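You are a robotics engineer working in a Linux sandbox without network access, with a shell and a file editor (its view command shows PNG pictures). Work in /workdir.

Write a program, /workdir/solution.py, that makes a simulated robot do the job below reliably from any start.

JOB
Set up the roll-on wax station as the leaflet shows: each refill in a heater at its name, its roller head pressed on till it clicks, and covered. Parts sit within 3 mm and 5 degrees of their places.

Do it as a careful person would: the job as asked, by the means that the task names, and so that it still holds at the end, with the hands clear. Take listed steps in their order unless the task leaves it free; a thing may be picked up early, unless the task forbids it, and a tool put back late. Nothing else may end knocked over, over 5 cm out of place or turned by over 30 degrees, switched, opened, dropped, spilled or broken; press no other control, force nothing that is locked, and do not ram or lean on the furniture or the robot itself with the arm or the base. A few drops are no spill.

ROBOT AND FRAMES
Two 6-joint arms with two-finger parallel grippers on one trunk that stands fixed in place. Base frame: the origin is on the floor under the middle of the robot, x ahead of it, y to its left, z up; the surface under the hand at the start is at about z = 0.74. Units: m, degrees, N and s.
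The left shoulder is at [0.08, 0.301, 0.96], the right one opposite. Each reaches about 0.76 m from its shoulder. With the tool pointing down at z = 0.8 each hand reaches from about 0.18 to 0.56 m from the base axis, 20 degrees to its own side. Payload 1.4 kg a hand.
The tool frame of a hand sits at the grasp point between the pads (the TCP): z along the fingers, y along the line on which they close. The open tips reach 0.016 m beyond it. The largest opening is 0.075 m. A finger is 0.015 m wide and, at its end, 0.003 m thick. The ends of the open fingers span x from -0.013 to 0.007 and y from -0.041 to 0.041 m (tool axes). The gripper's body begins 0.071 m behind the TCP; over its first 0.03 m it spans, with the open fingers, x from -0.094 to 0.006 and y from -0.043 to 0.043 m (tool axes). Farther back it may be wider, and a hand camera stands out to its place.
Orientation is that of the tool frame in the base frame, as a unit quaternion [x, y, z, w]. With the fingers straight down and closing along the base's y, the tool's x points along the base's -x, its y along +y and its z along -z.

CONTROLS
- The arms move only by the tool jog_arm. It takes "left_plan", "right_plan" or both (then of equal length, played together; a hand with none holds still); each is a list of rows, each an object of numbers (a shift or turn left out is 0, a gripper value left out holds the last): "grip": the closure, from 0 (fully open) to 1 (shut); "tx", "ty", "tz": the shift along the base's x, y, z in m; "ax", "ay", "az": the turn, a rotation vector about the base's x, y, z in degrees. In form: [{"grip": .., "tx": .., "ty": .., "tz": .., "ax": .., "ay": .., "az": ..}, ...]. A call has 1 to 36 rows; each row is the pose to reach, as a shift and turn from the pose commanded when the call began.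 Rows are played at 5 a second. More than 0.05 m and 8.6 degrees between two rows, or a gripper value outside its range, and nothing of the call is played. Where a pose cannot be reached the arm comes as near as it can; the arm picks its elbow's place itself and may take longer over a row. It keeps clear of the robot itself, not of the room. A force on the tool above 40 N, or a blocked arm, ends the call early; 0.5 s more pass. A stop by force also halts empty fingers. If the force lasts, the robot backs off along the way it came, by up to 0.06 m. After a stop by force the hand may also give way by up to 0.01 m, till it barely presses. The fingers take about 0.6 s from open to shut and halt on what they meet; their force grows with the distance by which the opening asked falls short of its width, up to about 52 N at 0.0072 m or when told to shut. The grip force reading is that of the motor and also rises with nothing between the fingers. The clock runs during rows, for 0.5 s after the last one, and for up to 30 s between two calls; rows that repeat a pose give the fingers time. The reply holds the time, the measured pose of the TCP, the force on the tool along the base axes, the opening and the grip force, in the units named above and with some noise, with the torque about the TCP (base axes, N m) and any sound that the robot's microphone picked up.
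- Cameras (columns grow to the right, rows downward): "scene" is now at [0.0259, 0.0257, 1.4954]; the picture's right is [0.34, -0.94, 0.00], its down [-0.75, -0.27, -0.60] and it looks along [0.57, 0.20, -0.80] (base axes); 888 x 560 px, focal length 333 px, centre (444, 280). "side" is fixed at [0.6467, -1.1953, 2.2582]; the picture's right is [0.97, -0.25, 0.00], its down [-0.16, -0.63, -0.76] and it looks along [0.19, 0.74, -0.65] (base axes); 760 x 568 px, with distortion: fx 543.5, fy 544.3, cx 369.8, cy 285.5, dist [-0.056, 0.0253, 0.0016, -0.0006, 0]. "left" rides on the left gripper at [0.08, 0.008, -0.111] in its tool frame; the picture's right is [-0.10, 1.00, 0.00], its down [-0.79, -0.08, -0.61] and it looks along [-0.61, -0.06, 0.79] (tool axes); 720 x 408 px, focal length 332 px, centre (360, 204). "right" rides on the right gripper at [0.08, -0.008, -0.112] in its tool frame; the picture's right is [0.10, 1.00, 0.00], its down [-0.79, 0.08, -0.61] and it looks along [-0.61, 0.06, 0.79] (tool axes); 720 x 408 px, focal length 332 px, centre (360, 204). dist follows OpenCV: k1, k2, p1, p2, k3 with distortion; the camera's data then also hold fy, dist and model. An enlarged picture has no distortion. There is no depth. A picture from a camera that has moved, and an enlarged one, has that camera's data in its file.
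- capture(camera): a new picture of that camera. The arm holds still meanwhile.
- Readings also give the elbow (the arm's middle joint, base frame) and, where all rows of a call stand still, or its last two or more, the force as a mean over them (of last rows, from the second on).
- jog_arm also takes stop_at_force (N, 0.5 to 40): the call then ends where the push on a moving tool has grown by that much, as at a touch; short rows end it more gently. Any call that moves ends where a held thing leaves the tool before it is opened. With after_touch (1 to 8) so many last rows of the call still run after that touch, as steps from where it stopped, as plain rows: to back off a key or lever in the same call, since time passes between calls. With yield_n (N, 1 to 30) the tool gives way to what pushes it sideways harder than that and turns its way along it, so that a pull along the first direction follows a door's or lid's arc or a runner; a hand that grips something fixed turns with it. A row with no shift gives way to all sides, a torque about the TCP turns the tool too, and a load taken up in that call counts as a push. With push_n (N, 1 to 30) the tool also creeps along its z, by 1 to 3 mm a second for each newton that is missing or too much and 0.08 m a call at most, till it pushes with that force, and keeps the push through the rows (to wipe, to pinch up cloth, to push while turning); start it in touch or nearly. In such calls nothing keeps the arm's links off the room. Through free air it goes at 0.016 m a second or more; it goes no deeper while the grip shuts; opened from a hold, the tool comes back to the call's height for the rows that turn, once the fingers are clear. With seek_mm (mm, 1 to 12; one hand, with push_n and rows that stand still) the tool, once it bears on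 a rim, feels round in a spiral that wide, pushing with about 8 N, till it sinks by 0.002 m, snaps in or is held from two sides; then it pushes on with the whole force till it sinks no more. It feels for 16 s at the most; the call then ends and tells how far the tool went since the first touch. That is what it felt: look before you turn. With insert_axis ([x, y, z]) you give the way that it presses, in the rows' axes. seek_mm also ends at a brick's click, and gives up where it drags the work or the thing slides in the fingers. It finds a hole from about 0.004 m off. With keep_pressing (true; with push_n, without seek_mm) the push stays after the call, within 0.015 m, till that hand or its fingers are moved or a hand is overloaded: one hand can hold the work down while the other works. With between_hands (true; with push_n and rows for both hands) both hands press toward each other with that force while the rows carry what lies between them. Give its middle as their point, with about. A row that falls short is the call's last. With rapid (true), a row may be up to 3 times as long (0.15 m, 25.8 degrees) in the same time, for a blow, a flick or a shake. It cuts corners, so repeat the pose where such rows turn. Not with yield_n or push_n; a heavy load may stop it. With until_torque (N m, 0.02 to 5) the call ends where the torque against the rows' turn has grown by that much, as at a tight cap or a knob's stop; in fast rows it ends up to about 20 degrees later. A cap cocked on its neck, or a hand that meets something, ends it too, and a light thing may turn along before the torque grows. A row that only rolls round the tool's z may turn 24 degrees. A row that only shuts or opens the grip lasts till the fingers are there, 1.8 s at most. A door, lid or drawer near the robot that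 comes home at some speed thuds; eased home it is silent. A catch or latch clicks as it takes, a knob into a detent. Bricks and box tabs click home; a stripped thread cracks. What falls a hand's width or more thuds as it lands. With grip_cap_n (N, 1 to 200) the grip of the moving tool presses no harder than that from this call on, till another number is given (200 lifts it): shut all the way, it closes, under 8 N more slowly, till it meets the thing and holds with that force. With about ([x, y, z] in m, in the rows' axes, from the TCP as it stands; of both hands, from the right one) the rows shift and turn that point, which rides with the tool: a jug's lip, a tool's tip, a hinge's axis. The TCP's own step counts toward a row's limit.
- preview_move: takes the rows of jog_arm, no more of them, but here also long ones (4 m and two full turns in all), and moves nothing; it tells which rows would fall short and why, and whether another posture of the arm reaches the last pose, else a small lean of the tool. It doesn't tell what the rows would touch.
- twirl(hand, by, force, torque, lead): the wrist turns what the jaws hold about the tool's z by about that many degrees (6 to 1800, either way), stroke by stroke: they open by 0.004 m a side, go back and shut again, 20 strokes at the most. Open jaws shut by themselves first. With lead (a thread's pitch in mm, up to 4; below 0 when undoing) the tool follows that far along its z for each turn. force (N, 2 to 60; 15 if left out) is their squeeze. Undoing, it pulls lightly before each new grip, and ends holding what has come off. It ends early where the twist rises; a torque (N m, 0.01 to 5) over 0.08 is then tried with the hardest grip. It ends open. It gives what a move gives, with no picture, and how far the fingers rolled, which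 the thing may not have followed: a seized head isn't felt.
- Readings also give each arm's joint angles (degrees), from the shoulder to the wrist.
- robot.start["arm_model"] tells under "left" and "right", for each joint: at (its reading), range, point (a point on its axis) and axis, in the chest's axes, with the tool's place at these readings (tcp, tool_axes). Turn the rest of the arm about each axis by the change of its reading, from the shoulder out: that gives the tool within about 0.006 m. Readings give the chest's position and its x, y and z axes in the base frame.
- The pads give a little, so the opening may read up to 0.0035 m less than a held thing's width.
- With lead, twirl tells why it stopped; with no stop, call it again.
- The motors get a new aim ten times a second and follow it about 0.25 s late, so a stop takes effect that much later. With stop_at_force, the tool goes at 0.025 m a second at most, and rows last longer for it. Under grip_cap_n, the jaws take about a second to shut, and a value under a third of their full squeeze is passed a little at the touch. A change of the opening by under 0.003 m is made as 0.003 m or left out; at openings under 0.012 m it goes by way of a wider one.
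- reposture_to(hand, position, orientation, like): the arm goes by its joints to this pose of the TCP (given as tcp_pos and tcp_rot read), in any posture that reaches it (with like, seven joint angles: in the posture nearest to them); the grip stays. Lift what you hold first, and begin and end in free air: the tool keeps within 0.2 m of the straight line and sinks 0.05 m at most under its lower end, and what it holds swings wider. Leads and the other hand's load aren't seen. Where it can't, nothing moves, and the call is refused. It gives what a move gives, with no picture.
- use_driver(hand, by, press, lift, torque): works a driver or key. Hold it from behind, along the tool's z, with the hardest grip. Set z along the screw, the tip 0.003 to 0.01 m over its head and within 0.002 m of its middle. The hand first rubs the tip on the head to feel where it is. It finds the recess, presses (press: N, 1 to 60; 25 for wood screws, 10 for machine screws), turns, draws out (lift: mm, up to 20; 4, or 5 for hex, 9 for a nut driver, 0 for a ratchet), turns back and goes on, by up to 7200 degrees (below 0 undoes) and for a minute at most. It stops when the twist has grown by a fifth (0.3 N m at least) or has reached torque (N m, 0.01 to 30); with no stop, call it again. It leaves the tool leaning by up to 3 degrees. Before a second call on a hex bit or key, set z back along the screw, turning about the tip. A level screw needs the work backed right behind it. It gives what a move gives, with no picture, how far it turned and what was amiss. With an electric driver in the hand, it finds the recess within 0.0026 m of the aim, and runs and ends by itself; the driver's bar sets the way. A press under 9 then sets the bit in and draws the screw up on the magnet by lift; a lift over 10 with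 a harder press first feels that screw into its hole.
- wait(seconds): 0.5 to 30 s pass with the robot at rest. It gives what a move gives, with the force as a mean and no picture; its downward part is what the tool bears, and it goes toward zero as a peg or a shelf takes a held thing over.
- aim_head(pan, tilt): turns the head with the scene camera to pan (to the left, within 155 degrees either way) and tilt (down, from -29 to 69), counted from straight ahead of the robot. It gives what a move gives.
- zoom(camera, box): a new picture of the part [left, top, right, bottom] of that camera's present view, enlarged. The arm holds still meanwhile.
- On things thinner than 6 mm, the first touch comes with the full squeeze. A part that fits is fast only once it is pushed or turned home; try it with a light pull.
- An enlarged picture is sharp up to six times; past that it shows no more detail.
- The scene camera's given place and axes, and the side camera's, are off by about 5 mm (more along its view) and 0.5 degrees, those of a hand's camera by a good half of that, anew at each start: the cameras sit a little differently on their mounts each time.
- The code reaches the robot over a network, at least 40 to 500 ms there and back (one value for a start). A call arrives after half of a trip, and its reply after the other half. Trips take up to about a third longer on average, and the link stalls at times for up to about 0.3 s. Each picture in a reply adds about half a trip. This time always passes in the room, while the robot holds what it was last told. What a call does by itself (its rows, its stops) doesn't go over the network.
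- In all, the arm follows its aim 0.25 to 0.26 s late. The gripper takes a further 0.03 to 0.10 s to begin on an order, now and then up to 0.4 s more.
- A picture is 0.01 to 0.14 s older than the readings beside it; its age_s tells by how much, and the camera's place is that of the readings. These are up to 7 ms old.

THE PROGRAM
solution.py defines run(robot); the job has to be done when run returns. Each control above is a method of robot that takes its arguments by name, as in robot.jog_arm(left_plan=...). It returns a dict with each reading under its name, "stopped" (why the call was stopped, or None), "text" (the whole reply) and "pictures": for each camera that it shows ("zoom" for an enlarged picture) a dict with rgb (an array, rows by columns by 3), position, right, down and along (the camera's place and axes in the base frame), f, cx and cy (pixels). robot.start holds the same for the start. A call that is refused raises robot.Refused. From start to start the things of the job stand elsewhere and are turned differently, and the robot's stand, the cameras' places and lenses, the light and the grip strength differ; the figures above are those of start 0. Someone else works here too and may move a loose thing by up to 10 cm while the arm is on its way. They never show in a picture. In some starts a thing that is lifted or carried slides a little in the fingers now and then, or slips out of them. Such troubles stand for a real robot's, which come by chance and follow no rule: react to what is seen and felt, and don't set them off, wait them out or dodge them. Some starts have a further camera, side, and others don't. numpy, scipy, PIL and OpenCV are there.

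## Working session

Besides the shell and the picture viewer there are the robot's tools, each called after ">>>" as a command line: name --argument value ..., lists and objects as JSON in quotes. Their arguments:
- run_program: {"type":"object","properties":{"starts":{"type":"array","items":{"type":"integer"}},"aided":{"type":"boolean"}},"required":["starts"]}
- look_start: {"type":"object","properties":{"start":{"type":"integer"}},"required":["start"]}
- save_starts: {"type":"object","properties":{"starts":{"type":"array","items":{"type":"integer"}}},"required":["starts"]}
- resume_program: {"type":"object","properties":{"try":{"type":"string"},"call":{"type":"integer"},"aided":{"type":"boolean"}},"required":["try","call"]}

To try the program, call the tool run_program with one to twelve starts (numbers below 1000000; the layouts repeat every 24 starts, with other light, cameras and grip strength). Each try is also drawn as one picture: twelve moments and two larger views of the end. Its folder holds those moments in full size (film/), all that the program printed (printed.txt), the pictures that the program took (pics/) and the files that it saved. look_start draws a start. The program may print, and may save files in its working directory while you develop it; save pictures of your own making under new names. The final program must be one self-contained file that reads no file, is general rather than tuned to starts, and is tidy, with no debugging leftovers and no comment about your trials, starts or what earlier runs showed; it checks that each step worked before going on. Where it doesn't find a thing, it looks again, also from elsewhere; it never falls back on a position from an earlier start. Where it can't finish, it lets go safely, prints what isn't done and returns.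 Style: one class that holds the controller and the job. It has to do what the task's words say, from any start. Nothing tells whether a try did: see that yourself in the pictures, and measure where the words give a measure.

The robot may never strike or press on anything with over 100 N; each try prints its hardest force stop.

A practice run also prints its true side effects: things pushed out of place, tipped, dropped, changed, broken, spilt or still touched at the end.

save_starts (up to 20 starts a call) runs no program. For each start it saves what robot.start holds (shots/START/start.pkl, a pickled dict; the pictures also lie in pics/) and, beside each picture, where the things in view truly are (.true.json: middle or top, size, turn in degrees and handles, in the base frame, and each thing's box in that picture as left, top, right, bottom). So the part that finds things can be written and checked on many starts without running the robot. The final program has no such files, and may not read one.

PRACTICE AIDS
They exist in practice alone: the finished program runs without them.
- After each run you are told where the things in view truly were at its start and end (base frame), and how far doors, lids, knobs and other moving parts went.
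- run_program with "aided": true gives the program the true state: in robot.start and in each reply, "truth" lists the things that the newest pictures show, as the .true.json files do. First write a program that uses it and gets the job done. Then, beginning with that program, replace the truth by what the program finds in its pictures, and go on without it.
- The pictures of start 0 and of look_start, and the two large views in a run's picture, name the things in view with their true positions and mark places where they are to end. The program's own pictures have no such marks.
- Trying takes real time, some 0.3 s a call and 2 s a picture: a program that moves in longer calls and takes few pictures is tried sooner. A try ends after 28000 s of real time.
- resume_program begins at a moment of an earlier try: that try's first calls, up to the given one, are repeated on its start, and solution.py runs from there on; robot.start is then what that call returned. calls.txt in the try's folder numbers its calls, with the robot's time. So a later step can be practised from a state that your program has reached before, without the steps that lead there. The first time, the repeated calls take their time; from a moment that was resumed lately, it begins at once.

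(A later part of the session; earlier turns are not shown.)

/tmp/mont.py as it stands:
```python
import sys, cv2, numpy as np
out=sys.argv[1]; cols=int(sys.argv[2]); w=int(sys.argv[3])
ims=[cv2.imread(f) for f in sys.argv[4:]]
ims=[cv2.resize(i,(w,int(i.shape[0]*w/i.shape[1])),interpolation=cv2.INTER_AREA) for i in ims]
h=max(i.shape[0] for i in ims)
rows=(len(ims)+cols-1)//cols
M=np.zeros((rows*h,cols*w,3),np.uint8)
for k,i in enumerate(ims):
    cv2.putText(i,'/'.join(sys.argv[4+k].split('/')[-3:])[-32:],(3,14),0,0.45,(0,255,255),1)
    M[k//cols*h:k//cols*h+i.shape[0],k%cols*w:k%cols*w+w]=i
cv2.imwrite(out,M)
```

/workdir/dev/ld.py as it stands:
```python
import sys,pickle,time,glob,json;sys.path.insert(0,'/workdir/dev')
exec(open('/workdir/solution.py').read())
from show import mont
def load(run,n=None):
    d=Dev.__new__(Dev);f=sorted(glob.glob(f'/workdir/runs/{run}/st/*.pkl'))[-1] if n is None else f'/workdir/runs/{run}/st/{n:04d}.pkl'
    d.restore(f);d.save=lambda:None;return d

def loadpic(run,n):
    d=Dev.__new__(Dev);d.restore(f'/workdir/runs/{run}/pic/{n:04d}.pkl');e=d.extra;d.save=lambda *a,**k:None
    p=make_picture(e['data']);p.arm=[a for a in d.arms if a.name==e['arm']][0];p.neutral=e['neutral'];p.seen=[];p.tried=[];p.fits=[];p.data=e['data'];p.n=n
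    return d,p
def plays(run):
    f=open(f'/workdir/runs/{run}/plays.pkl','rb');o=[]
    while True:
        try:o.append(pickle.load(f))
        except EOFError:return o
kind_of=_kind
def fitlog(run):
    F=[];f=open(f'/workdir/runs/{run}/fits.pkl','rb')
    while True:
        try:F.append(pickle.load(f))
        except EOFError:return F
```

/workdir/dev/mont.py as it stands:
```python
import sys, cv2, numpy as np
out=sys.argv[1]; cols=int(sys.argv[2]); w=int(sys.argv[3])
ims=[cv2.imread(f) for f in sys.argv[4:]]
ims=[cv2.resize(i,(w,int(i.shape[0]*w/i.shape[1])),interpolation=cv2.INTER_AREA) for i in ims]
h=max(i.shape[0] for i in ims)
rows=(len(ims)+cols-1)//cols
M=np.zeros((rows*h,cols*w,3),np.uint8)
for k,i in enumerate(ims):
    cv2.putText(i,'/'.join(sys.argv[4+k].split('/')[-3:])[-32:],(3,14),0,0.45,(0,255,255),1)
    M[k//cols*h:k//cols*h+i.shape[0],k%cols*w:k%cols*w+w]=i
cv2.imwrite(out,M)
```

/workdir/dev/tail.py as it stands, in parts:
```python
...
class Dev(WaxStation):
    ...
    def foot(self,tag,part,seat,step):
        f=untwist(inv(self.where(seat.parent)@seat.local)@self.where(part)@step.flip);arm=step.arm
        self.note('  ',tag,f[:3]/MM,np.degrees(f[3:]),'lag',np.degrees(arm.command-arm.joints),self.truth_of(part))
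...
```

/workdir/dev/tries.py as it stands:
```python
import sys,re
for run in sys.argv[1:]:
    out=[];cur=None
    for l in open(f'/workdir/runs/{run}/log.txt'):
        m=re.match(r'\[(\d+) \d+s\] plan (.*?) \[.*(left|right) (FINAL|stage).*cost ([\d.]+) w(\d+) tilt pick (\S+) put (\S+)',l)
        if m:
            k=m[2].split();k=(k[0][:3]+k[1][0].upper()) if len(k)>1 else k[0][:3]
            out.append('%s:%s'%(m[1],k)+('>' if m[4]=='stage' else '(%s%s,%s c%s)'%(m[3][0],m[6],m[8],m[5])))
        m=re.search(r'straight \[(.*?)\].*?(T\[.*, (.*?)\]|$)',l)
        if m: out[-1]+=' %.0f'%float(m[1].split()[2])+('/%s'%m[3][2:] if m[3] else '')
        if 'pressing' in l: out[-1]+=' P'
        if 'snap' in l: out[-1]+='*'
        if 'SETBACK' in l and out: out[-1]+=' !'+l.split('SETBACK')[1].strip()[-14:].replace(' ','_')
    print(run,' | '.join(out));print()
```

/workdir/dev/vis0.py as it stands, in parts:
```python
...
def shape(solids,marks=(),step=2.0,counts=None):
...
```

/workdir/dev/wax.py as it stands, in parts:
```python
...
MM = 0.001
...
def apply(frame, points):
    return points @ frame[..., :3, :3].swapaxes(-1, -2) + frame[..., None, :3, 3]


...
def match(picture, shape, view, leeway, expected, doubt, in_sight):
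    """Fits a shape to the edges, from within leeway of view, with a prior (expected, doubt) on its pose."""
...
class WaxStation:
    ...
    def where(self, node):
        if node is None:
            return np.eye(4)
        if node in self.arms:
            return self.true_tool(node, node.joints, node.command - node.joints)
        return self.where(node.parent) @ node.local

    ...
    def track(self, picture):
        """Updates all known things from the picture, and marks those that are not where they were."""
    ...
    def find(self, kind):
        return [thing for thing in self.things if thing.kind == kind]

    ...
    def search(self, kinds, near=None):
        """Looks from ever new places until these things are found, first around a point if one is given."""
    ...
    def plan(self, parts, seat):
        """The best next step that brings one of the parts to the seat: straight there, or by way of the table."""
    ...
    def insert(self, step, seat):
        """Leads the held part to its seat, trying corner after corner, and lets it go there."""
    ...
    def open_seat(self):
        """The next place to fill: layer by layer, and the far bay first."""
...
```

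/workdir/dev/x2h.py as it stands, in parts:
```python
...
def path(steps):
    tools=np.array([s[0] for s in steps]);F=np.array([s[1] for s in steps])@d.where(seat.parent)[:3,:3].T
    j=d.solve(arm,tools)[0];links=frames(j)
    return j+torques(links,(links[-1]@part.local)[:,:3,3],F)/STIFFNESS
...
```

>>> run_program --starts '[1,3,4,5,6,7]' --aided true

```text
start 1: the program ran to its end; ended at 1289 s after 605 calls; force stops 1, the hardest at 52 N; side effects: wax cover2 is still touched; picture: runs/024_start1/film.png
truly, at the start (base frame, m): wax heater dock middle [0.543, -0.067, 0.759], turned -1.0 degrees; heater sleeve middle [0.465, 0.336, 0.798], turned -57.0 degrees; honey wax refill middle [0.573, -0.293, 0.807], turned -77.0 degrees; roller cover middle [0.407, 0.356, 0.757], turned 77.0 degrees; heater sleeve middle [0.51, 0.22, 0.798], turned 14.0 degrees; rose wax refill middle [0.549, -0.369, 0.807], turned 121.0 degrees; roller cover middle [0.418, 0.238, 0.76], turned 80.0 degrees; heater sleeve middle [0.691, 0.293, 0.769], turned 101.0 degrees; aloe wax refill middle [0.553, -0.456, 0.807], turned -101.0 degrees; roller cover middle [0.415, 0.117, 0.76], turned -29.0 degrees; wide roller head middle [0.442, -0.473, 0.759], turned 30.0 degrees; medium roller head middle [0.455, -0.328, 0.759], turned 51.0 degrees; narrow roller head middle [0.403, -0.41, 0.753], turned -38.0 degrees; left wax station board middle [0.516, 0.211, 0.744], turned -89.0 degrees; right wax station board middle [0.539, -0.388, 0.748], turned -77.0 degrees
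truly, at the end (base frame, m): wax heater dock middle [0.543, -0.067, 0.759], turned -1.0 degrees; heater sleeve middle [0.542, -0.06, 0.804], turned -2.0 degrees; honey wax refill middle [0.458, -0.059, 0.825], turned -2.0 degrees; roller cover middle [0.407, 0.356, 0.757], turned 77.0 degrees; heater sleeve middle [0.629, -0.061, 0.805], turned -1.0 degrees; rose wax refill middle [0.542, -0.06, 0.825], turned 178.0 degrees; roller cover middle [0.418, 0.238, 0.76], turned 80.0 degrees; heater sleeve middle [0.458, -0.059, 0.804], turned -1.0 degrees; aloe wax refill middle [0.631, -0.061, 0.826], turned -1.0 degrees; roller cover middle [0.593, -0.073, 0.884], turned 2.0 degrees; wide roller head middle [0.458, -0.059, 0.893], turned 179.0 degrees; medium roller head middle [0.542, -0.061, 0.893], turned 179.0 degrees; narrow roller head middle [0.633, -0.061, 0.894], turned 0.0 degrees; wax station leaflet middle [0.803, -0.062, 0.873], turned -93.0 degrees; left wax station board middle [0.516, 0.211, 0.744], turned -89.0 degrees; right wax station board middle [0.539, -0.388, 0.748], turned -77.0 degrees
truly, parts that move: nail bar stool seat turns from 0 (shut) to 360 (open) degrees: 0 at the start, 0 to 0 on the way, 0 at the end
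[321 722s] TROUBLE there is no room to lead the narrow head in
[321 722s] SETBACK there is no room to lead the narrow head in
[325 726s] TROUBLE there is no room to lead the narrow head in
[325 726s] SETBACK there is no room to lead the narrow head in
[419 909s] TROUBLE the medium head does not go in
[419 909s] SETBACK the medium head does not go in
[451 970s] TROUBLE the medium head does not go in
[451 970s] SETBACK the medium head does not go in
[605 1289s] STOP stopped in row 7 (right hand): the force on the tool passed its limit at 52 N (the readings are from after the
[605 1289s] TROUBLE the right arm was stopped in row 7 (right hand): the force on the tool passed its limit at 52 N (the readings are from after the stop); the commanded pose is now the measured one
[605 1289s] SETBACK the right arm was stopped in row 7 (right hand): the force on the tool passed its limit at 52 N (the readings are from after the stop); the commanded pose is now the measured one
[605 1289s] TROUBLE the right arm finds no free way
[605 1289s] SETBACK the right arm finds no free way
[605 1289s] TROUBLE the right arm finds no free way
[605 1289s] SETBACK the right arm finds no free way
[605 1289s] TROUBLE the right arm finds no free way
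[605 1289s] SETBACK the right arm finds no free way
[605 1289s] SETBACK the right arm finds no free way
[605 1289s] TROUBLE the right arm finds no free way
[605 1289s] SETBACK the right arm finds no free way
[605 1289s] SETBACK the right arm finds no free way
[605 1289s] TROUBLE the right arm finds no free way
[605 1289s] SETBACK the right arm finds no free way
Stopped, since the right arm finds no free way.
Not done at the honey bay: cover.
Not done at the rose bay: cover.
Not done at the aloe bay: cover.
[605 1289s] end [3, 3, 3] cpu 275.0

start 3: the program ran to its end; ended at 1378 s after 796 calls; force stops 0; side effects: none; picture: runs/024_start3/film.png
truly, at the start (base frame, m): wax heater dock middle [0.535, -0.019, 0.759], turned -155.0 degrees; heater sleeve middle [0.628, 0.374, 0.798], turned -54.0 degrees; honey wax refill middle [0.584, -0.233, 0.807], turned -94.0 degrees; roller cover middle [0.455, 0.42, 0.76], turned -126.0 degrees; heater sleeve middle [0.334, 0.305, 0.757], turned 96.0 degrees; rose wax refill middle [0.578, -0.318, 0.807], turned -94.0 degrees; roller cover middle [0.51, 0.283, 0.76], turned -175.0 degrees; heater sleeve middle [0.53, 0.344, 0.798], turned 80.0 degrees; aloe wax refill middle [0.526, -0.355, 0.807], turned -123.0 degrees; roller cover middle [0.45, 0.191, 0.76], turned 10.0 degrees; wide roller head middle [0.394, -0.382, 0.753], turned -100.0 degrees; medium roller head middle [0.479, -0.226, 0.763], turned -94.0 degrees; narrow roller head middle [0.433, -0.283, 0.759], turned 87.0 degrees; right wax station board middle [0.523, -0.314, 0.748], turned -94.0 degrees
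truly, at the end (base frame, m): wax heater dock middle [0.535, -0.019, 0.759], turned -155.0 degrees; heater sleeve middle [0.538, -0.024, 0.804], turned -155.0 degrees; honey wax refill middle [0.614, 0.011, 0.825], turned -155.0 degrees; roller cover middle [0.539, -0.023, 0.902], turned -155.0 degrees; heater sleeve middle [0.461, -0.06, 0.804], turned 25.0 degrees; rose wax refill middle [0.539, -0.024, 0.825], turned -156.0 degrees; roller cover middle [0.613, 0.011, 0.902], turned -156.0 degrees; heater sleeve middle [0.614, 0.012, 0.804], turned 25.0 degrees; aloe wax refill middle [0.462, -0.06, 0.825], turned -155.0 degrees; roller cover middle [0.461, -0.06, 0.902], turned -155.0 degrees; wide roller head middle [0.614, 0.011, 0.893], turned 25.0 degrees; medium roller head middle [0.539, -0.024, 0.893], turned -155.0 degrees; narrow roller head middle [0.462, -0.06, 0.893], turned 25.0 degrees; right wax station board middle [0.523, -0.314, 0.748], turned -94.0 degrees; left wax station board middle [0.531, 0.289, 0.744], turned -88.0 degrees
truly, parts that move: nail bar stool seat turns from 0 (shut) to 360 (open) degrees: 0 at the start, 0 to 0 on the way, 0 at the end
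[480 784s] TROUBLE the left arm does not reach
[480 784s] SETBACK the left arm does not reach
[513 848s] TROUBLE the left arm does not reach
[513 848s] SETBACK the left arm does not reach
[550 919s] TROUBLE the left arm does not reach
[550 919s] SETBACK the left arm does not reach
[553 925s] TROUBLE the wide head is not where it was
[553 925s] SETBACK the wide head is not where it was
[599 1015s] TROUBLE the cover does not go in
[599 1015s] SETBACK the cover does not go in
[634 1081s] TROUBLE the cover does not go in
[634 1081s] SETBACK the cover does not go in
[668 1145s] TROUBLE the cover does not go in
[668 1145s] SETBACK the cover does not go in
[796 1378s] end [4, 4, 4] cpu 241.9

start 4: the program ran to its end; ended at 1689 s after 870 calls; force stops 0; side effects: none; picture: runs/024_start4/film.png
truly, at the start (base frame, m): wax heater dock middle [0.499, -0.119, 0.759], turned -178.0 degrees; heater sleeve middle [0.625, 0.108, 0.757], turned -82.0 degrees; honey wax refill middle [0.537, -0.275, 0.807], turned -90.0 degrees; roller cover middle [0.377, 0.262, 0.76], turned -77.0 degrees; heater sleeve middle [0.546, 0.2, 0.798], turned -153.0 degrees; rose wax refill middle [0.537, -0.36, 0.807], turned -90.0 degrees; roller cover middle [0.449, 0.169, 0.76], turned 71.0 degrees; heater sleeve middle [0.47, 0.283, 0.798], turned 1.0 degrees; aloe wax refill middle [0.484, -0.411, 0.807], turned 157.0 degrees; roller cover middle [0.358, 0.131, 0.76], turned -44.0 degrees; wide roller head middle [0.377, -0.472, 0.759], turned 21.0 degrees; medium roller head middle [0.457, -0.287, 0.759], turned -11.0 degrees; narrow roller head middle [0.33, -0.283, 0.751], turned -121.0 degrees; left wax station board middle [0.447, 0.195, 0.744], turned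 -94.0 degrees; right wax station board middle [0.482, -0.36, 0.748], turned -90.0 degrees
truly, at the end (base frame, m): wax heater dock middle [0.499, -0.118, 0.759], turned -179.0 degrees; heater sleeve middle [0.415, -0.125, 0.804], turned 1.0 degrees; honey wax refill middle [0.584, -0.122, 0.825], turned -180.0 degrees; roller cover middle [0.416, -0.124, 0.902], turned 1.0 degrees; heater sleeve middle [0.584, -0.122, 0.804], turned -179.0 degrees; rose wax refill middle [0.5, -0.123, 0.825], turned 1.0 degrees; roller cover middle [0.499, -0.124, 0.903], turned 0.0 degrees; heater sleeve middle [0.499, -0.123, 0.804], turned -179.0 degrees; aloe wax refill middle [0.415, -0.125, 0.825], turned -179.0 degrees; roller cover middle [0.583, -0.122, 0.902], turned -179.0 degrees; wide roller head middle [0.584, -0.122, 0.893], turned 1.0 degrees; medium roller head middle [0.499, -0.123, 0.894], turned 180.0 degrees; narrow roller head middle [0.415, -0.125, 0.893], turned 1.0 degrees; right wax station board middle [0.482, -0.36, 0.748], turned -90.0 degrees; left wax station board middle [0.447, 0.195, 0.744], turned -94.0 degrees
[93 222s] TROUBLE the left arm does not reach
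[93 222s] SETBACK the left arm does not reach
[211 453s] SETBACK the rose refill is not where it was
[297 612s] SETBACK the wide head is not where it was
[388 773s] TROUBLE the medium head does not go in
[388 773s] SETBACK the medium head does not go in
[496 968s] TROUBLE the narrow head does not go in
[496 968s] SETBACK the narrow head does not go in
[532 1028s] TROUBLE the narrow head does not go in
[532 1028s] SETBACK the narrow head does not go in
[632 1223s] TROUBLE the cover does not go in
[632 1223s] SETBACK the cover does not go in
[636 1229s] TROUBLE there is no room to lead the cover in
[636 1229s] SETBACK there is no room to lead the cover in
[691 1345s] TROUBLE the cover does not go in
[691 1345s] SETBACK the cover does not go in
[753 1465s] TROUBLE the cover does not go in
[753 1465s] SETBACK the cover does not go in
[870 1689s] end [4, 4, 4] cpu 275.8

start 5: the program ran to its end; ended at 1397 s after 691 calls; force stops 0; side effects: none; picture: runs/024_start5/film.png
truly, at the start (base frame, m): wax heater dock middle [0.551, -0.092, 0.759], turned -150.0 degrees; heater sleeve middle [0.507, 0.356, 0.798], turned -10.0 degrees; honey wax refill middle [0.609, -0.293, 0.807], turned -89.0 degrees; roller cover middle [0.561, 0.292, 0.76], turned 100.0 degrees; heater sleeve middle [0.581, 0.145, 0.798], turned 104.0 degrees; rose wax refill middle [0.565, -0.349, 0.807], turned 11.0 degrees; roller cover middle [0.492, 0.253, 0.76], turned -8.0 degrees; heater sleeve middle [0.504, 0.111, 0.798], turned 142.0 degrees; aloe wax refill middle [0.611, -0.463, 0.807], turned -89.0 degrees; roller cover middle [0.455, 0.204, 0.757], turned 168.0 degrees; wide roller head middle [0.552, -0.435, 0.759], turned 126.0 degrees; medium roller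 head middle [0.504, -0.295, 0.763], turned -89.0 degrees; narrow roller head middle [0.458, -0.344, 0.759], turned 101.0 degrees; right wax station board middle [0.555, -0.379, 0.748], turned -89.0 degrees; left wax station board middle [0.584, 0.221, 0.744], turned -92.0 degrees
truly, at the end (base frame, m): wax heater dock middle [0.551, -0.092, 0.759], turned -150.0 degrees; heater sleeve middle [0.628, -0.054, 0.804], turned 30.0 degrees; honey wax refill middle [0.629, -0.053, 0.825], turned -150.0 degrees; roller cover middle [0.555, -0.097, 0.902], turned 30.0 degrees; heater sleeve middle [0.482, -0.14, 0.804], turned 31.0 degrees; rose wax refill middle [0.555, -0.096, 0.825], turned 31.0 degrees; roller cover middle [0.484, -0.141, 0.903], turned -149.0 degrees; heater sleeve middle [0.555, -0.097, 0.804], turned 30.0 degrees; aloe wax refill middle [0.482, -0.139, 0.825], turned -149.0 degrees; roller cover middle [0.629, -0.053, 0.902], turned -150.0 degrees; wide roller head middle [0.629, -0.053, 0.893], turned 30.0 degrees; medium roller head middle [0.555, -0.096, 0.893], turned -150.0 degrees; narrow roller head middle [0.483, -0.14, 0.894], turned -149.0 degrees; right wax station board middle [0.555, -0.379, 0.748], turned -89.0 degrees
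truly, parts that move: pink mailer right front ear turns from 90 (shut) to 0 (open) degrees: -0 at the start, -0 to -0 on the way, -0 at the end; pink mailer front wall turns from 90 (shut) to 0 (open) degrees: 0 at the start, 0 to 0 on the way, 0 at the end
[562 1167s] TROUBLE the left arm does not reach
[562 1167s] SETBACK the left arm does not reach
[691 1398s] end [4, 4, 4] cpu 361.1

start 6: the program ran to its end; ended at 1701 s after 797 calls; force stops 1, the hardest at 40 N; side effects: none; picture: runs/024_start6/film.png
truly, at the start (base frame, m): wax heater dock middle [0.469, -0.094, 0.759], turned -163.0 degrees; heater sleeve middle [0.634, 0.122, 0.757], turned -100.0 degrees; honey wax refill middle [0.533, -0.289, 0.807], turned -92.0 degrees; roller cover middle [0.397, 0.279, 0.76], turned -134.0 degrees; heater sleeve middle [0.511, 0.242, 0.798], turned 0.0 degrees; rose wax refill middle [0.531, -0.374, 0.807], turned -92.0 degrees; roller cover middle [0.428, 0.196, 0.76], turned 116.0 degrees; heater sleeve middle [0.522, 0.152, 0.798], turned 69.0 degrees; aloe wax refill middle [0.529, -0.459, 0.807], turned -92.0 degrees; roller cover middle [0.361, 0.169, 0.76], turned -158.0 degrees; wide roller head middle [0.367, -0.453, 0.759], turned 76.0 degrees; medium roller head middle [0.47, -0.287, 0.759], turned -68.0 degrees; narrow roller head middle [0.462, -0.433, 0.759], turned -79.0 degrees; right wax station board middle [0.476, -0.372, 0.748], turned -92.0 degrees; left wax station board middle [0.488, 0.271, 0.744], turned -98.0 degrees
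truly, at the end (base frame, m): wax heater dock middle [0.469, -0.094, 0.759], turned -163.0 degrees; heater sleeve middle [0.389, -0.125, 0.804], turned -163.0 degrees; honey wax refill middle [0.552, -0.075, 0.825], turned 18.0 degrees; roller cover middle [0.397, 0.279, 0.76], turned -134.0 degrees; heater sleeve middle [0.551, -0.074, 0.804], turned 18.0 degrees; rose wax refill middle [0.471, -0.101, 0.825], turned -163.0 degrees; roller cover middle [0.428, 0.196, 0.76], turned 116.0 degrees; heater sleeve middle [0.471, -0.101, 0.804], turned 17.0 degrees; aloe wax refill middle [0.389, -0.125, 0.825], turned 18.0 degrees; roller cover middle [0.361, 0.169, 0.76], turned -158.0 degrees; wide roller head middle [0.552, -0.075, 0.893], turned 18.0 degrees; medium roller head middle [0.488, -0.21, 0.751], turned 165.0 degrees; narrow roller head middle [0.462, -0.433, 0.759], turned -79.0 degrees; right wax station board middle [0.476, -0.372, 0.748], turned -92.0 degrees; left wax station board middle [0.488, 0.271, 0.744], turned -98.0 degrees
[171 389s] STOP stopped in row 17 (right hand): the force on the tool passed its limit at 40 N (the readings are from after th
[171 389s] TROUBLE the right arm was stopped in row 17 (right hand): the force on the tool passed its limit at 40 N (the readings are from after the stop); the commanded pose is now the measured one
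[171 389s] SETBACK the right arm was stopped in row 17 (right hand): the force on the tool passed its limit at 40 N (the readings are from after the stop); the commanded pose is now the measured one
[271 532s] SETBACK the aloe refill is not where it was
[420 767s] TROUBLE the rose refill is not where it was
[420 767s] SETBACK the rose refill is not where it was
[448 836s] SETBACK the dock is not to be seen
[476 903s] SETBACK the dock is not to be seen
[504 971s] SETBACK the dock is not to be seen
[532 1038s] SETBACK the dock is not to be seen
[560 1109s] SETBACK the dock is not to be seen
[588 1179s] SETBACK the dock is not to be seen
[645 1278s] SETBACK the medium head does not sit in its place
[785 1647s] SETBACK no grasp brings the sleeve to its place
[787 1657s] SETBACK no grasp brings the sleeve to its place
[789 1664s] SETBACK no grasp brings the sleeve to its place
[791 1671s] SETBACK no grasp brings the sleeve to its place
[792 1676s] SETBACK no grasp brings the sleeve to its place
[793 1682s] SETBACK no grasp brings the sleeve to its place
[794 1687s] SETBACK no grasp brings the sleeve to its place
[795 1693s] SETBACK no grasp brings the sleeve to its place
Stopped, since no grasp brings the sleeve to its place.
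Not done at the honey bay: cover.
Not done at the rose bay: sleeve, rose refill, medium head, cover.
Not done at the aloe bay: narrow head, cover.
[797 1701s] end [3, 0, 2] cpu 484.0

start 7: the program ran to its end; ended at 1061 s after 597 calls; force stops 0; side effects: none; picture: runs/024_start7/film.png
truly, at the start (base frame, m): wax heater dock middle [0.536, -0.015, 0.759], turned 10.0 degrees; heater sleeve middle [0.626, 0.47, 0.798], turned 23.0 degrees; honey wax refill middle [0.555, -0.19, 0.807], turned -87.0 degrees; roller cover middle [0.398, 0.379, 0.758], turned -55.0 degrees; heater sleeve middle [0.54, 0.415, 0.798], turned 148.0 degrees; rose wax refill middle [0.56, -0.275, 0.807], turned -87.0 degrees; roller cover middle [0.449, 0.306, 0.76], turned -18.0 degrees; heater sleeve middle [0.562, 0.256, 0.798], turned -105.0 degrees; aloe wax refill middle [0.565, -0.36, 0.807], turned -87.0 degrees; roller cover middle [0.407, 0.231, 0.757], turned 4.0 degrees; wide roller head middle [0.423, -0.345, 0.759], turned -6.0 degrees; medium roller head middle [0.514, -0.231, 0.759], turned 94.0 degrees; narrow roller head middle [0.455, -0.281, 0.763], turned -87.0 degrees; left wax station board middle [0.529, 0.333, 0.744], turned -85.0 degrees; right wax station board middle [0.505, -0.278, 0.748], turned -87.0 degrees
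truly, at the end (base frame, m): wax heater dock middle [0.537, -0.014, 0.759], turned 11.0 degrees; heater sleeve middle [0.452, -0.023, 0.804], turned 11.0 degrees; honey wax refill middle [0.451, -0.023, 0.825], turned 11.0 degrees; roller cover middle [0.451, -0.022, 0.902], turned -170.0 degrees; heater sleeve middle [0.62, 0.008, 0.804], turned -169.0 degrees; rose wax refill middle [0.535, -0.007, 0.825], turned -168.0 degrees; roller cover middle [0.621, 0.007, 0.902], turned -170.0 degrees; heater sleeve middle [0.536, -0.008, 0.804], turned -168.0 degrees; aloe wax refill middle [0.62, 0.007, 0.825], turned -169.0 degrees; roller cover middle [0.535, -0.007, 0.902], turned 12.0 degrees; wide roller head middle [0.451, -0.023, 0.893], turned -170.0 degrees; medium roller head middle [0.536, -0.008, 0.893], turned -168.0 degrees; narrow roller head middle [0.62, 0.007, 0.893], turned -168.0 degrees; right wax station board middle [0.505, -0.278, 0.748], turned -87.0 degrees; left wax station board middle [0.529, 0.333, 0.744], turned -85.0 degrees
[208 369s] SETBACK the rose refill is not where it was
[511 892s] TROUBLE the left arm does not reach
[511 892s] SETBACK the left arm does not reach
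[567 1010s] TROUBLE the cover does not go in
[567 1010s] SETBACK the cover does not go in
[597 1061s] end [4, 4, 4] cpu 198.2
```

```bash
cd /workdir; cp -r src dev/bak/ctx7a; python3 dev/tries.py 024_start1 024_start3 024_start4 024_start5 024_start6 024_start7 | cut -c1-1300
```

```text
024_start1 76:sle(l35,55 c2.1) 2/805 | 105:sle(l35,35 c1.0) 22/828 2/806 | 145:sle> | 163:sle(l59,45 c1.7) 7/811 | 189:aloR> | 209:aloR(r25,50 c1.8) 54/884 | 236:rosR(r25,35 c1.0) 62/888 | 260:honR(r49,25 c0.7) 67/891 | 287:narH> | 308:narH(r25,43 c2.4) !narrow_head_in | 322:narH(r25,45 c2.5) !narrow_head_in | 326:narH(r25,45 c3.5) 4/897 P* | 359:medH> | 379:medH(r49,-55 c2.5) 7/9 8/901 7/9 !does_not_go_in | 420:medH(r49,-65 c3.3) 8/9 8/901 8/901 !does_not_go_in | 452:medH> | 462:medH(r25,25 c1.0) 4/896 P* | 495:widH> | 514:widH(r49,69 c3.1) 4/897 P* | 551:cov> | 572:cov(r49,86 c6.3) 13/914 !e_measured_one | 605:cov(r49,91 c8.4) !ds_no_free_way | 605:cov(r49,91 c9.4) !ds_no_free_way | 605:cov(r49,91 c10.4) !ds_no_free_way | 605:cov> !ds_no_free_way | 605:cov(r49,91 c11.4) !ds_no_free_way | 605:cov> !ds_no_free_way | 605:cov(r49,91 c12.4) !ds_no_free_way

024_start3 43:sle(l59,45 c1.6) 4/807 | 75:sle(l59,30 c1.0) 4/807 | 101:sle> | 120:sle(r59,-35 c1.5) 3/807 | 148:honR> | 168:honR(r25,50 c1.8) 63/89 | 195:rosR> | 215:rosR(r25,30 c0.8) 88/913 64/891 | 252:aloR(r25,15 c0.3) 69/894 | 279:widH> | 303:widH(l49,69 c3.3) 4/897 P* | 342:medH(r25,25 c0.9) 4/897 P* | 378:narH> | 400:narH> | 419:narH(r25,5 c0.5) 3/896 P* | 456:cov(l49,51 c2.3) 17/92 !does_not_reach | 481:cov> | 491:cov(l49,51 c3.3) 17/92 !does_not_reach | 514:cov> | 525:cov(l49,57 c4.4) 17/92 !does_not_reach | 551:cov(l49,56 c4.7) !t_where_it_was | 565:cov(l49,59 c5.7) 13/914 17/92 13/915 !does_not_go_in | 600:cov(l49,59 c6.7) 13/914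 13/914 13/914 !does_not_go_in | 635:cov(l49,59 c7.7) 13/914 17/92 12/914 !does_not_go_in | 669:cov> | 678:cov(l49,78 c5.1) 2/902 | 712:cov(r25,30 c1.1) 1/902 | 740:cov> | 760:cov(r25,10 c0.6) 0/902

024_start4 40:sle(r35,60 c2.4) 7/811 | 68:sle(l35,45 c1.4) 6/806 !does_not_reach | 94:sle> | 104:sle(r35,5 c0.2) 4/808 | 131:sle> | 154:sle(r59,-40 c1.9) 8/812 | 180:honR(r25,35 c1.0) 64/891 | 207:rosR(r25,20 c0.5) !t_where_it_was | 216:rosR(r25,20 c0.5) 67/892 | 244:aloR(r25,5 c0.2) 70/896 | 270:widH> | 295:widH(r25,30 c1.0) !t_where_it_was | 304:widH(r25,30 c1.0) 5/897 P* | 346:medH(r49,-59 c2.6) 6/897 7/897 6/9 !does_not_go_in | 389:medH> | 398:medH(r25,13 c0.5) 5/896 P* | 437:narH> | 456:narH(r49,-54 c2.4) 6/898 6/898 6/898 !does_not_go_in | 497:narH(r49,-56 c3.0) 6/898 8/897 9/899 !does_not_go_in | 533:narH> | 542:narH(r25,-1 c0.4) 9/9 5/896 P* | 589:cov(r25,28 c1.1) 12/914 12/914 4/908 !does_not_go_in | 633:cov(r25,36 c1.7) !d_the_cover_in | 637:cov> | 646:cov(r25,41 c2.6) 7/91 26/928 22/925 !does_not_go_in | 692:cov> | 701:cov(r25,29 c3.4) 12/914 13/915 14/916 !does_not_go_in | 754:cov> | 763:cov(r25,39 c4.2) 1/902 | 793:cov(r25,35 c1.2) 0/903 | 821:cov(l25,40 c1.5) -2/902

024_start5 97:sle> | 117:sle(r35,35 c0.9) 3/807 | 146:sle(l59,40 c1.5) 4/807 | 180:sle(l59,35 c1.2) 5/808 | 206:honR> | 227:honR(r25,45 c1.5) 60/888 | 253:rosR(r25,30 c0.8) 65/891 | 279:aloR(r49,25 c2.2) 72/897 | 336:widH> | 358:widH(l49,74 c3.5) 4/897 P* | 397:medH(r25,20 c0.9) 3/896 P* | 435:narH> | 453:narH> | 472:narH(r25,5 c0.4) 4/896 P* | 512:cov(l49,56 c3.5) 13/914 15/92 12/914 !does_not_reach | 563:cov> | 572:cov(l49,56 c3.5) 12/914 13/914 0/902 | 621:cov(l49,49 c2.2) 0/902 | 649:cov(l49,41 c2.0) 2/903

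024_start6 75:sle(l59,40 c1.4) 4/807 | 102:sle(l35,-25 c0.7) 1/805 | 126:sle> | 148:sle(r59,-40 c1.5) !e_measured_one | 172:sle(r59,-35 c1.9) 24/829 23/827 6/806 | 212:honR(r25,30 c0.9) 64/89 | 245:rosR(r25,15 c0.3) 68/893 | 269:aloR(r49,20 c1.0) !t_where_it_was | 276:aloR(r25,15 c0.4) 71/897 | 300:widH> | 321:widH> | 343:widH(r25,24 c0.9) 4/897 P* | 382:medH(r49,-54 c2.3) 18/906 18/905 !t_where_it_was !not_to_be_seen !not_to_be_seen !not_to_be_seen !not_to_be_seen !not_to_be_seen !not_to_be_seen | 600:medH> | 609:medH(r25,15 c0.7) 1/896 !t_in_its_place !e_to_its_place !e_to_its_place !e_to_its_place !e_to_its_place !e_to_its_place !e_to_its_place !e_to_its_place !e_to_its_place

024_start7 76:sle(l35,50 c1.7) 2/806 | 101:sle(l35,30 c0.8) 5/807 | 127:sle(l35,30 c0.8) 7/81 | 151:aloR> | 174:aloR(r25,50 c1.8) 60/887 | 206:rosR(r25,30 c2.2) !t_where_it_was | 224:rosR(r49,-60 c2.5) 62/887 | 249:honR(r49,30 c0.9) 71/895 | 274:narH(r25,45 c3.1) 4/896 P* | 311:medH> | 330:medH(r49,-59 c2.9) 4/897 P* | 367:widH(r49,64 c2.9) 4/896 P* | 404:cov> | 424:cov(l49,66 c3.3) 1/902 | 455:cov(r25,41 c2.1) 2/903 | 486:cov(l49,26 c1.5) 16/92 !does_not_reach | 516:cov> | 526:cov(r25,20 c0.7) 11/913 17/919 18/919 !does_not_go_in | 571:cov(r25,25 c1.6) 1/902
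```

```bash
cd /workdir; grep -v "      pic" runs/024_start1/log.txt | grep -v "adopt?" | awk -F'[][ ]' '$2>=555' | cut -c1-190 | head -24
```

```text
[560 1188s] grasp [-1.7  1.  -0.1] [-0.2 -0.3  0.3] 48.6
[572 1216s] plan cover [ 45. -32.  76.] up 0.0 right FINAL cost 6.3 w49 tilt pick -4 put 86
[581 1239s] grasp [0.8 0.5 0.1] [-0.2 -0.   0.1] 48.6
[587 1251s]    hover [ 1.  -0.4 46.3] [-0.1 -0.3 -0.1] lag [ 0.1 -1.   0.4 -0.7  0.5 -0.4] T[0.63, -0.062, 0.945] y0 t1
[592 1260s] TEXT ['right hand out of reach, approached as far as the arm can: row 1 (row 1: joint 4 at its end (1 is at the shoulder); short by 0.004 m and 1.0 degrees)'] {}
[593 1261s] TEXT ['right hand out of reach, approached as far as the arm can: row 1 (row 1: joint 4 at its end (1 is at the shoulder); short by 0.007 m and 1.0 degrees)'] {}
[594 1262s] TEXT ['right hand out of reach, approached as far as the arm can: row 1 (row 1: joint 4 at its end (1 is at the shoulder); short by 0.008 m and 1.0 degrees)'] {}
[594 1262s]    ready [inf 2.4 inf inf] [-8.9 -9.8] [-2.1 -0.2 41.5] [ 8.9 -9.7 -0.4] lag [ -1.1  16.4 -25.8 -16.   -2.6 -24.1] T[0.624, -0.065, 0.927] y-2 t13
[597 1277s]    blind [ 4.1  5.6 -4.7] [-3.8  6.1 -0.5] lag [ -1.   -8.3  26.  -34.3   2.  -15.2] T[0.643, -0.054, 0.914] y0 t4
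[599 1277s]    straight [12.4  2.8 12.7] [-2.4  2.2 -1. ] lag [ -1.2  -8.5  26.6 -35.6   2.5 -16.2] T[0.643, -0.054, 0.914] y-1 t4
[600 1280s] TEXT ['right hand out of reach, approached as far as the arm can: row 1 (row 1: the arm is stretched; short by 0.017 m and 1.0 degrees)'] {}
[601 1281s] TEXT ['right hand out of reach, approached as far as the arm can: row 1 (row 1: the arm is stretched; short by 0.011 m and 2.0 degrees)'] {}
[605 1289s] STOP stopped in row 7 (right hand): the force on the tool passed its limit at 52 N (the readings are from after the
[605 1289s] TROUBLE the right arm was stopped in row 7 (right hand): the force on the tool passed its limit at 52 N (the readings are from after the stop); the commanded pose is now the meas
[605 1289s] SETBACK the right arm was stopped in row 7 (right hand): the force on the tool passed its limit at 52 N (the readings are from after the stop); the commanded pose is now the meas
[605 1289s] plan cover [56. -6. 88.] up 0.6 right FINAL cost 8.4 w49 tilt pick 92 put 91
[605 1289s] TROUBLE the right arm finds no free way
[605 1289s] SETBACK the right arm finds no free way
[605 1289s] plan cover [56. -6. 88.] up 0.6 right FINAL cost 9.4 w49 tilt pick 92 put 91
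[605 1289s] TROUBLE the right arm finds no free way
[605 1289s] SETBACK the right arm finds no free way
[605 1289s] plan cover [56. -6. 88.] up 0.6 right FINAL cost 10.4 w49 tilt pick 92 put 91
[605 1289s] TROUBLE the right arm finds no free way
[605 1289s] SETBACK the right arm finds no free way
```

View /workdir/runs/024_start1/film.png

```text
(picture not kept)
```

```bash
cd /workdir; export OMP_NUM_THREADS=1; cat > dev/ready.py <<'E'
"""estimated minus true offset of the held part over its seat at each 'ready' (seat axes)"""
import sys,re;sys.path.insert(0,'/workdir/dev')
from ld import *
kinds=sys.argv[1].split(',')
for run in sys.argv[2:]:
    L=open(f'/workdir/runs/{run}/log.txt').read().split('\n');pics=sorted(int(f[-8:-4]) for f in glob.glob(f'/workdir/runs/{run}/pic/*.pkl'));print('==',run)
    for i,l in enumerate(L):
        m=re.match(r'\[(\d+) \d+s\] plan (.*?) \[.*(left|right) FINAL.* w(\d+) tilt pick (\S+) put (\S+)',l)
        if m: plan=m
        m=re.match(r'\[(\d+) \d+s\]    ready \[.*?\] \[(.*?)\] \[(.*?)\] \[(.*?)\]',l)
        if not m or not any(k in plan[2] for k in kinds): continue
        res=next((re.search(r'straight \[(.*?)\].*?(T\[.*, (.*?)\]|$)',x) for x in L[i:i+14] if 'straight' in x),None)
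        n=max(p for p in pics if p<=int(m[1]));d,p=loadpic(run,n);d.track(p)
        arm=[a for a in d.arms if a.load][0];part=arm.load;seat=d.open_seat();par=seat.parent
        mid=lambda t:apply(d.where(t),t.shape.middle[None])[0]
        def tr(t):
            T=[x for x in d.extra['truth'] if kind_of(x['name'])==t.kind]
            return min(T,key=lambda x:norm(mid(t)-x['centre'])) if T else None
        a,b=tr(part),tr(par)
        if not a or not b: continue
        R=d.where(par)[:3,:3];e=(mid(part)-mid(par)-np.array(a['centre'])+b['centre'])@R/MM
        yaw=lambda t:np.degrees(np.arctan2(d.where(t)[1,0],d.where(t)[0,0]))
        ey=(yaw(part)-yaw(par)-a['yaw']+b['yaw']+90)%180-90
        lean=np.array(m[2].split(),float);foot=np.array(m[3].split(),float)
        print(n,part.kind[:3],'on',par.kind[:4],plan[3][0]+plan[4],plan[6],'lean',lean.round(),'aside',foot[:2]*-np.sign(lean),'err',e[:2]*-np.sign(lean),'z %.1f yaw %.1f tilt %.0f/%.0f'%(e[2],ey,np.degrees(np.arccos(d.where(part)[2,2])),a['tilt']),'->',res and res[3])
E
python3 dev/ready.py head 024_start1 024_start4 024_start6 024_start7 | cut -c1-150
```

```text
== 024_start1
332 nar on aloe r25 45 lean [-5. 11.] aside [-3.6 -2.8] err [-0.7 -0.5] z -0.4 yaw -0.4 tilt 11/12 -> 0.897
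397 med on rose r49 -55 lean [ -5. -11.] aside [-1.9 -3.7] err [ 0.9 -0.2] z 0.3 yaw 0.1 tilt 13/11 -> 0.9
405 med on rose r49 -55 lean [  5. -11.] aside [-3.8 -2.6] err [-0.1 -1. ] z -0.1 yaw -0.1 tilt 12/10 -> 0.901
413 med on rose r49 -55 lean [ -5. -11.] aside [-2.1 -2.5] err [ 0.6 -1. ] z 0.1 yaw 0.8 tilt 12/10 -> 0.9
426 med on rose r49 -65 lean [ -5. -11.] aside [-2.9 -3.4] err [ 1.2 -0.5] z 0.2 yaw -0.2 tilt 14/12 -> 0.9
434 med on rose r49 -65 lean [  5. -11.] aside [-3.5 -2.6] err [-0.1 -0.3] z -0.4 yaw 0.0 tilt 12/10 -> 0.901
444 med on rose r49 -65 lean [ -5. -11.] aside [-2.2 -3.5] err [-0.7  0.8] z 0.2 yaw 0.6 tilt 12/10 -> 0.901
477 med on rose r25 25 lean [-5. 11.] aside [-2.6 -3.3] err [-0.8  0.7] z -0.2 yaw -1.4 tilt 11/12 -> 0.896
530 wid on hone r49 69 lean [ -5. -11.] aside [-4.2 -4. ] err [-0.1 -0.5] z 0.4 yaw 0.6 tilt 15/12 -> 0.897
== 024_start4
322 wid on hone r25 30 lean [-5. 11.] aside [-3.  -2.6] err [-0.6 -1.3] z -0.7 yaw 0.3 tilt 12/12 -> 0.897
362 med on rose r49 -59 lean [ -5. -11.] aside [-1.9 -4.1] err [ 2.7 -5.3] z 1.7 yaw -1.0 tilt 14/10 -> 0.897
370 med on rose r49 -59 lean [  5. -11.] aside [-3.5 -3.8] err [-3.5 -6.6] z 3.1 yaw 0.7 tilt 11/7 -> 0.897
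380 med on rose r49 -59 lean [ 5. 11.] aside [-2.2 -2.7] err [-0.7  7. ] z 1.2 yaw 1.5 tilt 9/11 -> 0.9
417 med on rose r25 13 lean [  5. -11.] aside [-2.2 -3.5] err [-4.3 -3.9] z 1.2 yaw 1.6 tilt 13/12 -> 0.896
472 nar on aloe r49 -54 lean [ -5. -11.] aside [-2.6 -4. ] err [-1.2  1.8] z -0.2 yaw -1.0 tilt 10/8 -> 0.898
480 nar on aloe r49 -54 lean [  5. -11.] aside [-2.3 -3.7] err [-0.2 -0.9] z 0.9 yaw -0.1 tilt 10/8 -> 0.898
491 nar on aloe r49 -54 lean [-5. 11.] aside [-2.1 -2.5] err [-0.2  0.9] z 1.3 yaw -1.7 tilt 13/16 -> 0.898
503 nar on aloe r49 -56 lean [ -5. -11.] aside [-3.1 -2.9] err [ 1.3 -6.3] z 1.6 yaw 1.3 tilt 14/11 -> 0.898
514 nar on aloe r49 -56 lean [  5. -11.] aside [-3.6 -3.2] err [ 0.3 -0.8] z 0.7 yaw 1.2 tilt 18/16 -> 0.897
525 nar on aloe r49 -56 lean [-5. 11.] aside [-3.2 -4.7] err [1.7 6.9] z 2.5 yaw 0.1 tilt 12/15 -> 0.899
559 nar on aloe r25 -1 lean [ 5. 11.] aside [-2.2 -3.3] err [-2.3  7.4] z 2.0 yaw 0.4 tilt 11/11 -> 0.9
570 nar on aloe r25 -1 lean [-5. 11.] aside [-4.  -2.7] err [2.6 7.4] z 1.8 yaw -0.1 tilt 11/12 -> 0.896
== 024_start6
361 wid on hone r25 24 lean [  5. -11.] aside [-4.3 -3.4] err [-0.5  0.2] z 0.3 yaw -1.2 tilt 11/10 -> 0.897
398 med on rose r49 -54 lean [ 5. 11.] aside [-2.6 -3.5] err [11.1 15. ] z 7.9 yaw -1.2 tilt 7/4 -> 0.906
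409 med on rose r49 -54 lean [-5. 11.] aside [-1.5 -1.8] err [-8.2 15.4] z 8.1 yaw -0.1 tilt 19/19 -> 0.905
625 med on rose r25 15 lean [-5. 11.] aside [-2.9 -2.4] err [6.  7.6] z -7.2 yaw 0.6 tilt 17/18 -> 0.896
== 024_start7
290 nar on aloe r25 45 lean [  5. -11.] aside [-2.6 -4.3] err [0.4 1.4] z 0.4 yaw -0.3 tilt 11/12 -> 0.896
346 med on rose r49 -59 lean [ 5. 11.] aside [-3.8 -2.2] err [ 0.6 -2.2] z 0.4 yaw 0.1 tilt 14/14 -> 0.897
384 wid on hone r49 64 lean [ -5. -11.] aside [-3.7 -3. ] err [-0.1  0. ] z 0.0 yaw 1.7 tilt 18/15 -> 0.896
```

```bash
cd /workdir; export OMP_NUM_THREADS=1; cat > dev/drift.py <<'E'
"""RUN A B: per picture, error (est - true, rel. to the dock) of seated and held parts after tracking; only those > 2.5 mm"""
import sys,re;sys.path.insert(0,'/workdir/dev')
from ld import *
run,a,b=sys.argv[1],int(sys.argv[2]),int(sys.argv[3]);last=None
for n in sorted(int(f[-8:-4]) for f in glob.glob(f'/workdir/runs/{run}/pic/*.pkl')):
    if not a<=n<=b: continue
    d,p=loadpic(run,n);d.track(p);mid=lambda t:apply(d.where(t),t.shape.middle[None])[0]
    def err(t):
        T=[x for x in d.extra['truth'] if kind_of(x['name'])==t.kind]
        return (mid(t)-min(T,key=lambda x:norm(mid(t)-x['centre']))['centre'])/MM if T else None
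    e0=err(d.find('dock')[0]);last=e0=last if e0 is None else e0
    if e0 is None: continue
    out=[]
    for t in d.things:
        if t.parent is not None and err(t) is not None and norm(err(t)-e0)>2.5: out.append('%s%s'%(t.kind[:3]+('H' if t.parent in d.arms else ''),(err(t)-e0).round().astype(int).tolist()))
    print(n,p.arm.name[0],'z' if p.focal>400 else ' ','dock',e0.round().astype(int).tolist(),' '.join(out).replace(', ',','),'|',' '.join('%s%s%.2f/%.2f/%.0f'%(t.kind[:3],'~' if np.any(f.slack) else ':',f.support,f.shown,f.surprise) for t,f in p.fits if t.parent is not None and (np.any(f.slack) or f.surprise>2.8 or f.support<.8)))
E
python3 dev/drift.py 024_start4 322 362 | cut -c1-220
```

```text
322 l z dock [-9, -6, 1] hon[0,3,0] sle[0,4,-1] ros[2,-1,-1] widH[0,4,-1] | 
326 r   dock [-9, -6, 1] hon[1,3,-1] sle[1,3,-1] ros[2,-1,-1] widH[0,6,-1] | 
327 l z dock [-9, -6, 1] hon[1,3,-1] sle[1,3,-1] sle[0,3,-1] ros[4,1,-3] widH[0,5,0] | sle:0.86/0.52/3 sle~0.86/0.41/2
330 l z dock [-9, -5, 1] ros[3,-3,0] | ros:0.92/0.50/4 sle:0.86/0.49/3
332 r   dock [-9, -5, 1] ros[3,-3,0] | 
334 r   dock [-10, -5, 1] ros[3,-3,0] | 
348 r   dock [-10, -5, 1] sle[-1,3,1] ros[2,-2,0] wid[-1,3,0] | 
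350 r   dock [-10, -4, 0] hon[0,5,0] alo[-2,-3,1] sle[0,5,0] sle[-1,3,1] sle[-2,-2,0] ros[3,-2,0] wid[-1,6,0] | sle:0.78/0.28/1 sle~0.88/0.30/1
353 r   dock [-9, -3, 0] hon[0,5,0] alo[-2,-3,1] sle[1,5,0] sle[-1,3,1] sle[-2,-3,0] ros[3,-2,0] wid[-1,6,0] | 
356 r   dock [-9, -3, 1] hon[0,4,0] medH[-1,3,1] alo[-2,-3,1] sle[0,5,0] sle[-1,3,1] sle[-2,-2,0] ros[3,-1,0] wid[-1,5,0] | med:0.79/0.85/1
358 r   dock [-10, -3, 0] hon[0,3,0] medH[0,3,1] sle[0,3,0] sle[-1,3,1] ros[2,0,2] wid[-1,4,0] | alo:0.88/0.48/3 ros~0.83/0.24/2 sle:0.81/0.45/3 med:0.80/0.86/1 wid:0.74/0.74/3
359 l z dock [-10, -3, 0] hon[0,3,1] medH[0,3,0] sle[0,3,0] sle[-1,3,1] ros[3,-2,-1] wid[-1,3,0] | alo:0.87/0.36/3 ros~0.90/0.49/3 wid:0.92/1.00/3
361 r   dock [-10, -3, 0] hon[0,3,1] medH[0,4,0] sle[0,3,0] sle[-1,3,1] wid[-1,3,0] | ros~0.91/0.14/1 med:0.76/0.86/2
362 l z dock [-10, -3, 0] medH[0,3,1] sle[-1,2,1] ros[3,-2,-1] wid[-1,3,0] | ros~0.91/0.49/1 sle:0.87/0.37/4
```

```bash
cd /workdir; export OMP_NUM_THREADS=1; python3 dev/drift.py 024_start6 362 400 | cut -c1-220
```

```text
364 r   dock [-4, -2, -1] sle[0,3,1] hon[1,4,0] widH[-1,3,1] | sle:0.84/0.39/4
365 l z dock [-4, -2, -1] sle[-1,4,1] hon[-1,5,0] widH[-1,3,1] | sle~0.84/0.46/1 sle:0.72/0.27/2
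368 l z dock [-4, -2, -1] sle[-2,4,1] hon[-1,5,1] wid[-2,4,1] | sle:0.74/0.29/1
370 r   dock [-4, -2, -1] sle[-1,3,1] hon[-1,4,1] | wid:0.79/1.00/4
372 r   dock [-4, -2, 0] sle[-1,3,0] hon[0,4,1] | sle:0.76/0.29/1 wid:0.76/0.88/2
384 r   dock [-4, -2, 0] sle[-1,2,0] hon[-1,4,1] wid[-1,3,0] | 
386 r   dock [3, 5, 1] hon[-1,4,0] wid[0,3,0] | sle:0.92/0.19/3
388 r   dock [3, 7, 1] hon[-1,3,0] | 
392 r   dock [12, 18, -3] sle[-3,0,5] hon[-3,2,6] medH[-13,-18,3] wid[0,4,5] | sle~0.90/0.55/4 med:0.79/0.87/1
394 r   dock [11, 18, -3] sle[-3,0,5] hon[-3,2,6] ros[-4,-3,2] medH[-17,-19,3] wid[0,4,5] | sle~0.73/0.41/4 med:0.77/0.87/1
395 l z dock [11, 18, -3] sle[-3,0,5] hon[-3,2,6] ros[-4,-3,2] medH[-16,-19,4] wid[0,4,5] | 
397 r   dock [11, 18, -3] sle[-3,0,5] sle[-4,4,1] hon[-3,2,6] ros[-9,-1,1] medH[-15,-20,4] wid[0,4,5] | sle~0.87/0.31/3 med:0.80/0.88/2
398 l z dock [11, 18, -3] sle[-3,0,5] sle[-4,4,1] hon[-3,2,6] ros[-9,-1,1] medH[-15,-20,4] wid[0,4,5] | 
```

```bash
cd /workdir; grep -E "pic (38[4-9]|39[0-2]) " runs/024_start6/log.txt | cut -c1-330; python3 dev/mont.py /tmp/m.png 2 720 runs/024_start6/ov/0384.jpg runs/024_start6/ov/0386.jpg runs/024_start6/ov/0388.jpg runs/024_start6/ov/0392.jpg
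```

```text
      pic 384 right: dock 0.71/0.33/2.9; dock 0.83/0.32/6.0; +slee 0.91/0.76/2.2; +slee 0.89/0.41/2.0; +medi 0.81/1.00/2.2; medi 0.82/1.00/0.7
      pic 386 right: dock 0.85/0.34/5.2; +dock 0.90/0.34/2.1; slee 0.85/0.50/6.3; slee 0.80/0.50/2.6; +medi 0.79/1.00/1.9; medi 0.79/1.00/0.3
      pic 388 right: +dock 0.91/0.48/3.7; slee 0.67/0.26/2.0; medi 0.79/1.00/5.6; +medi 0.80/1.00/0.6
      pic 392 right: dock 0.76/0.36/5.5; +dock 0.82/0.30/4.7; rose 0.59/0.42/1.0; rose 0.53/0.37/2.9; slee 0.76/0.57/3.4; +slee 0.90/0.55/3.8; slee 0.34/0.68/3.8; slee 0.86/0.64/5.1; +medi 0.79/0.87/0.8; medi 0.79/0.88/0.6
```

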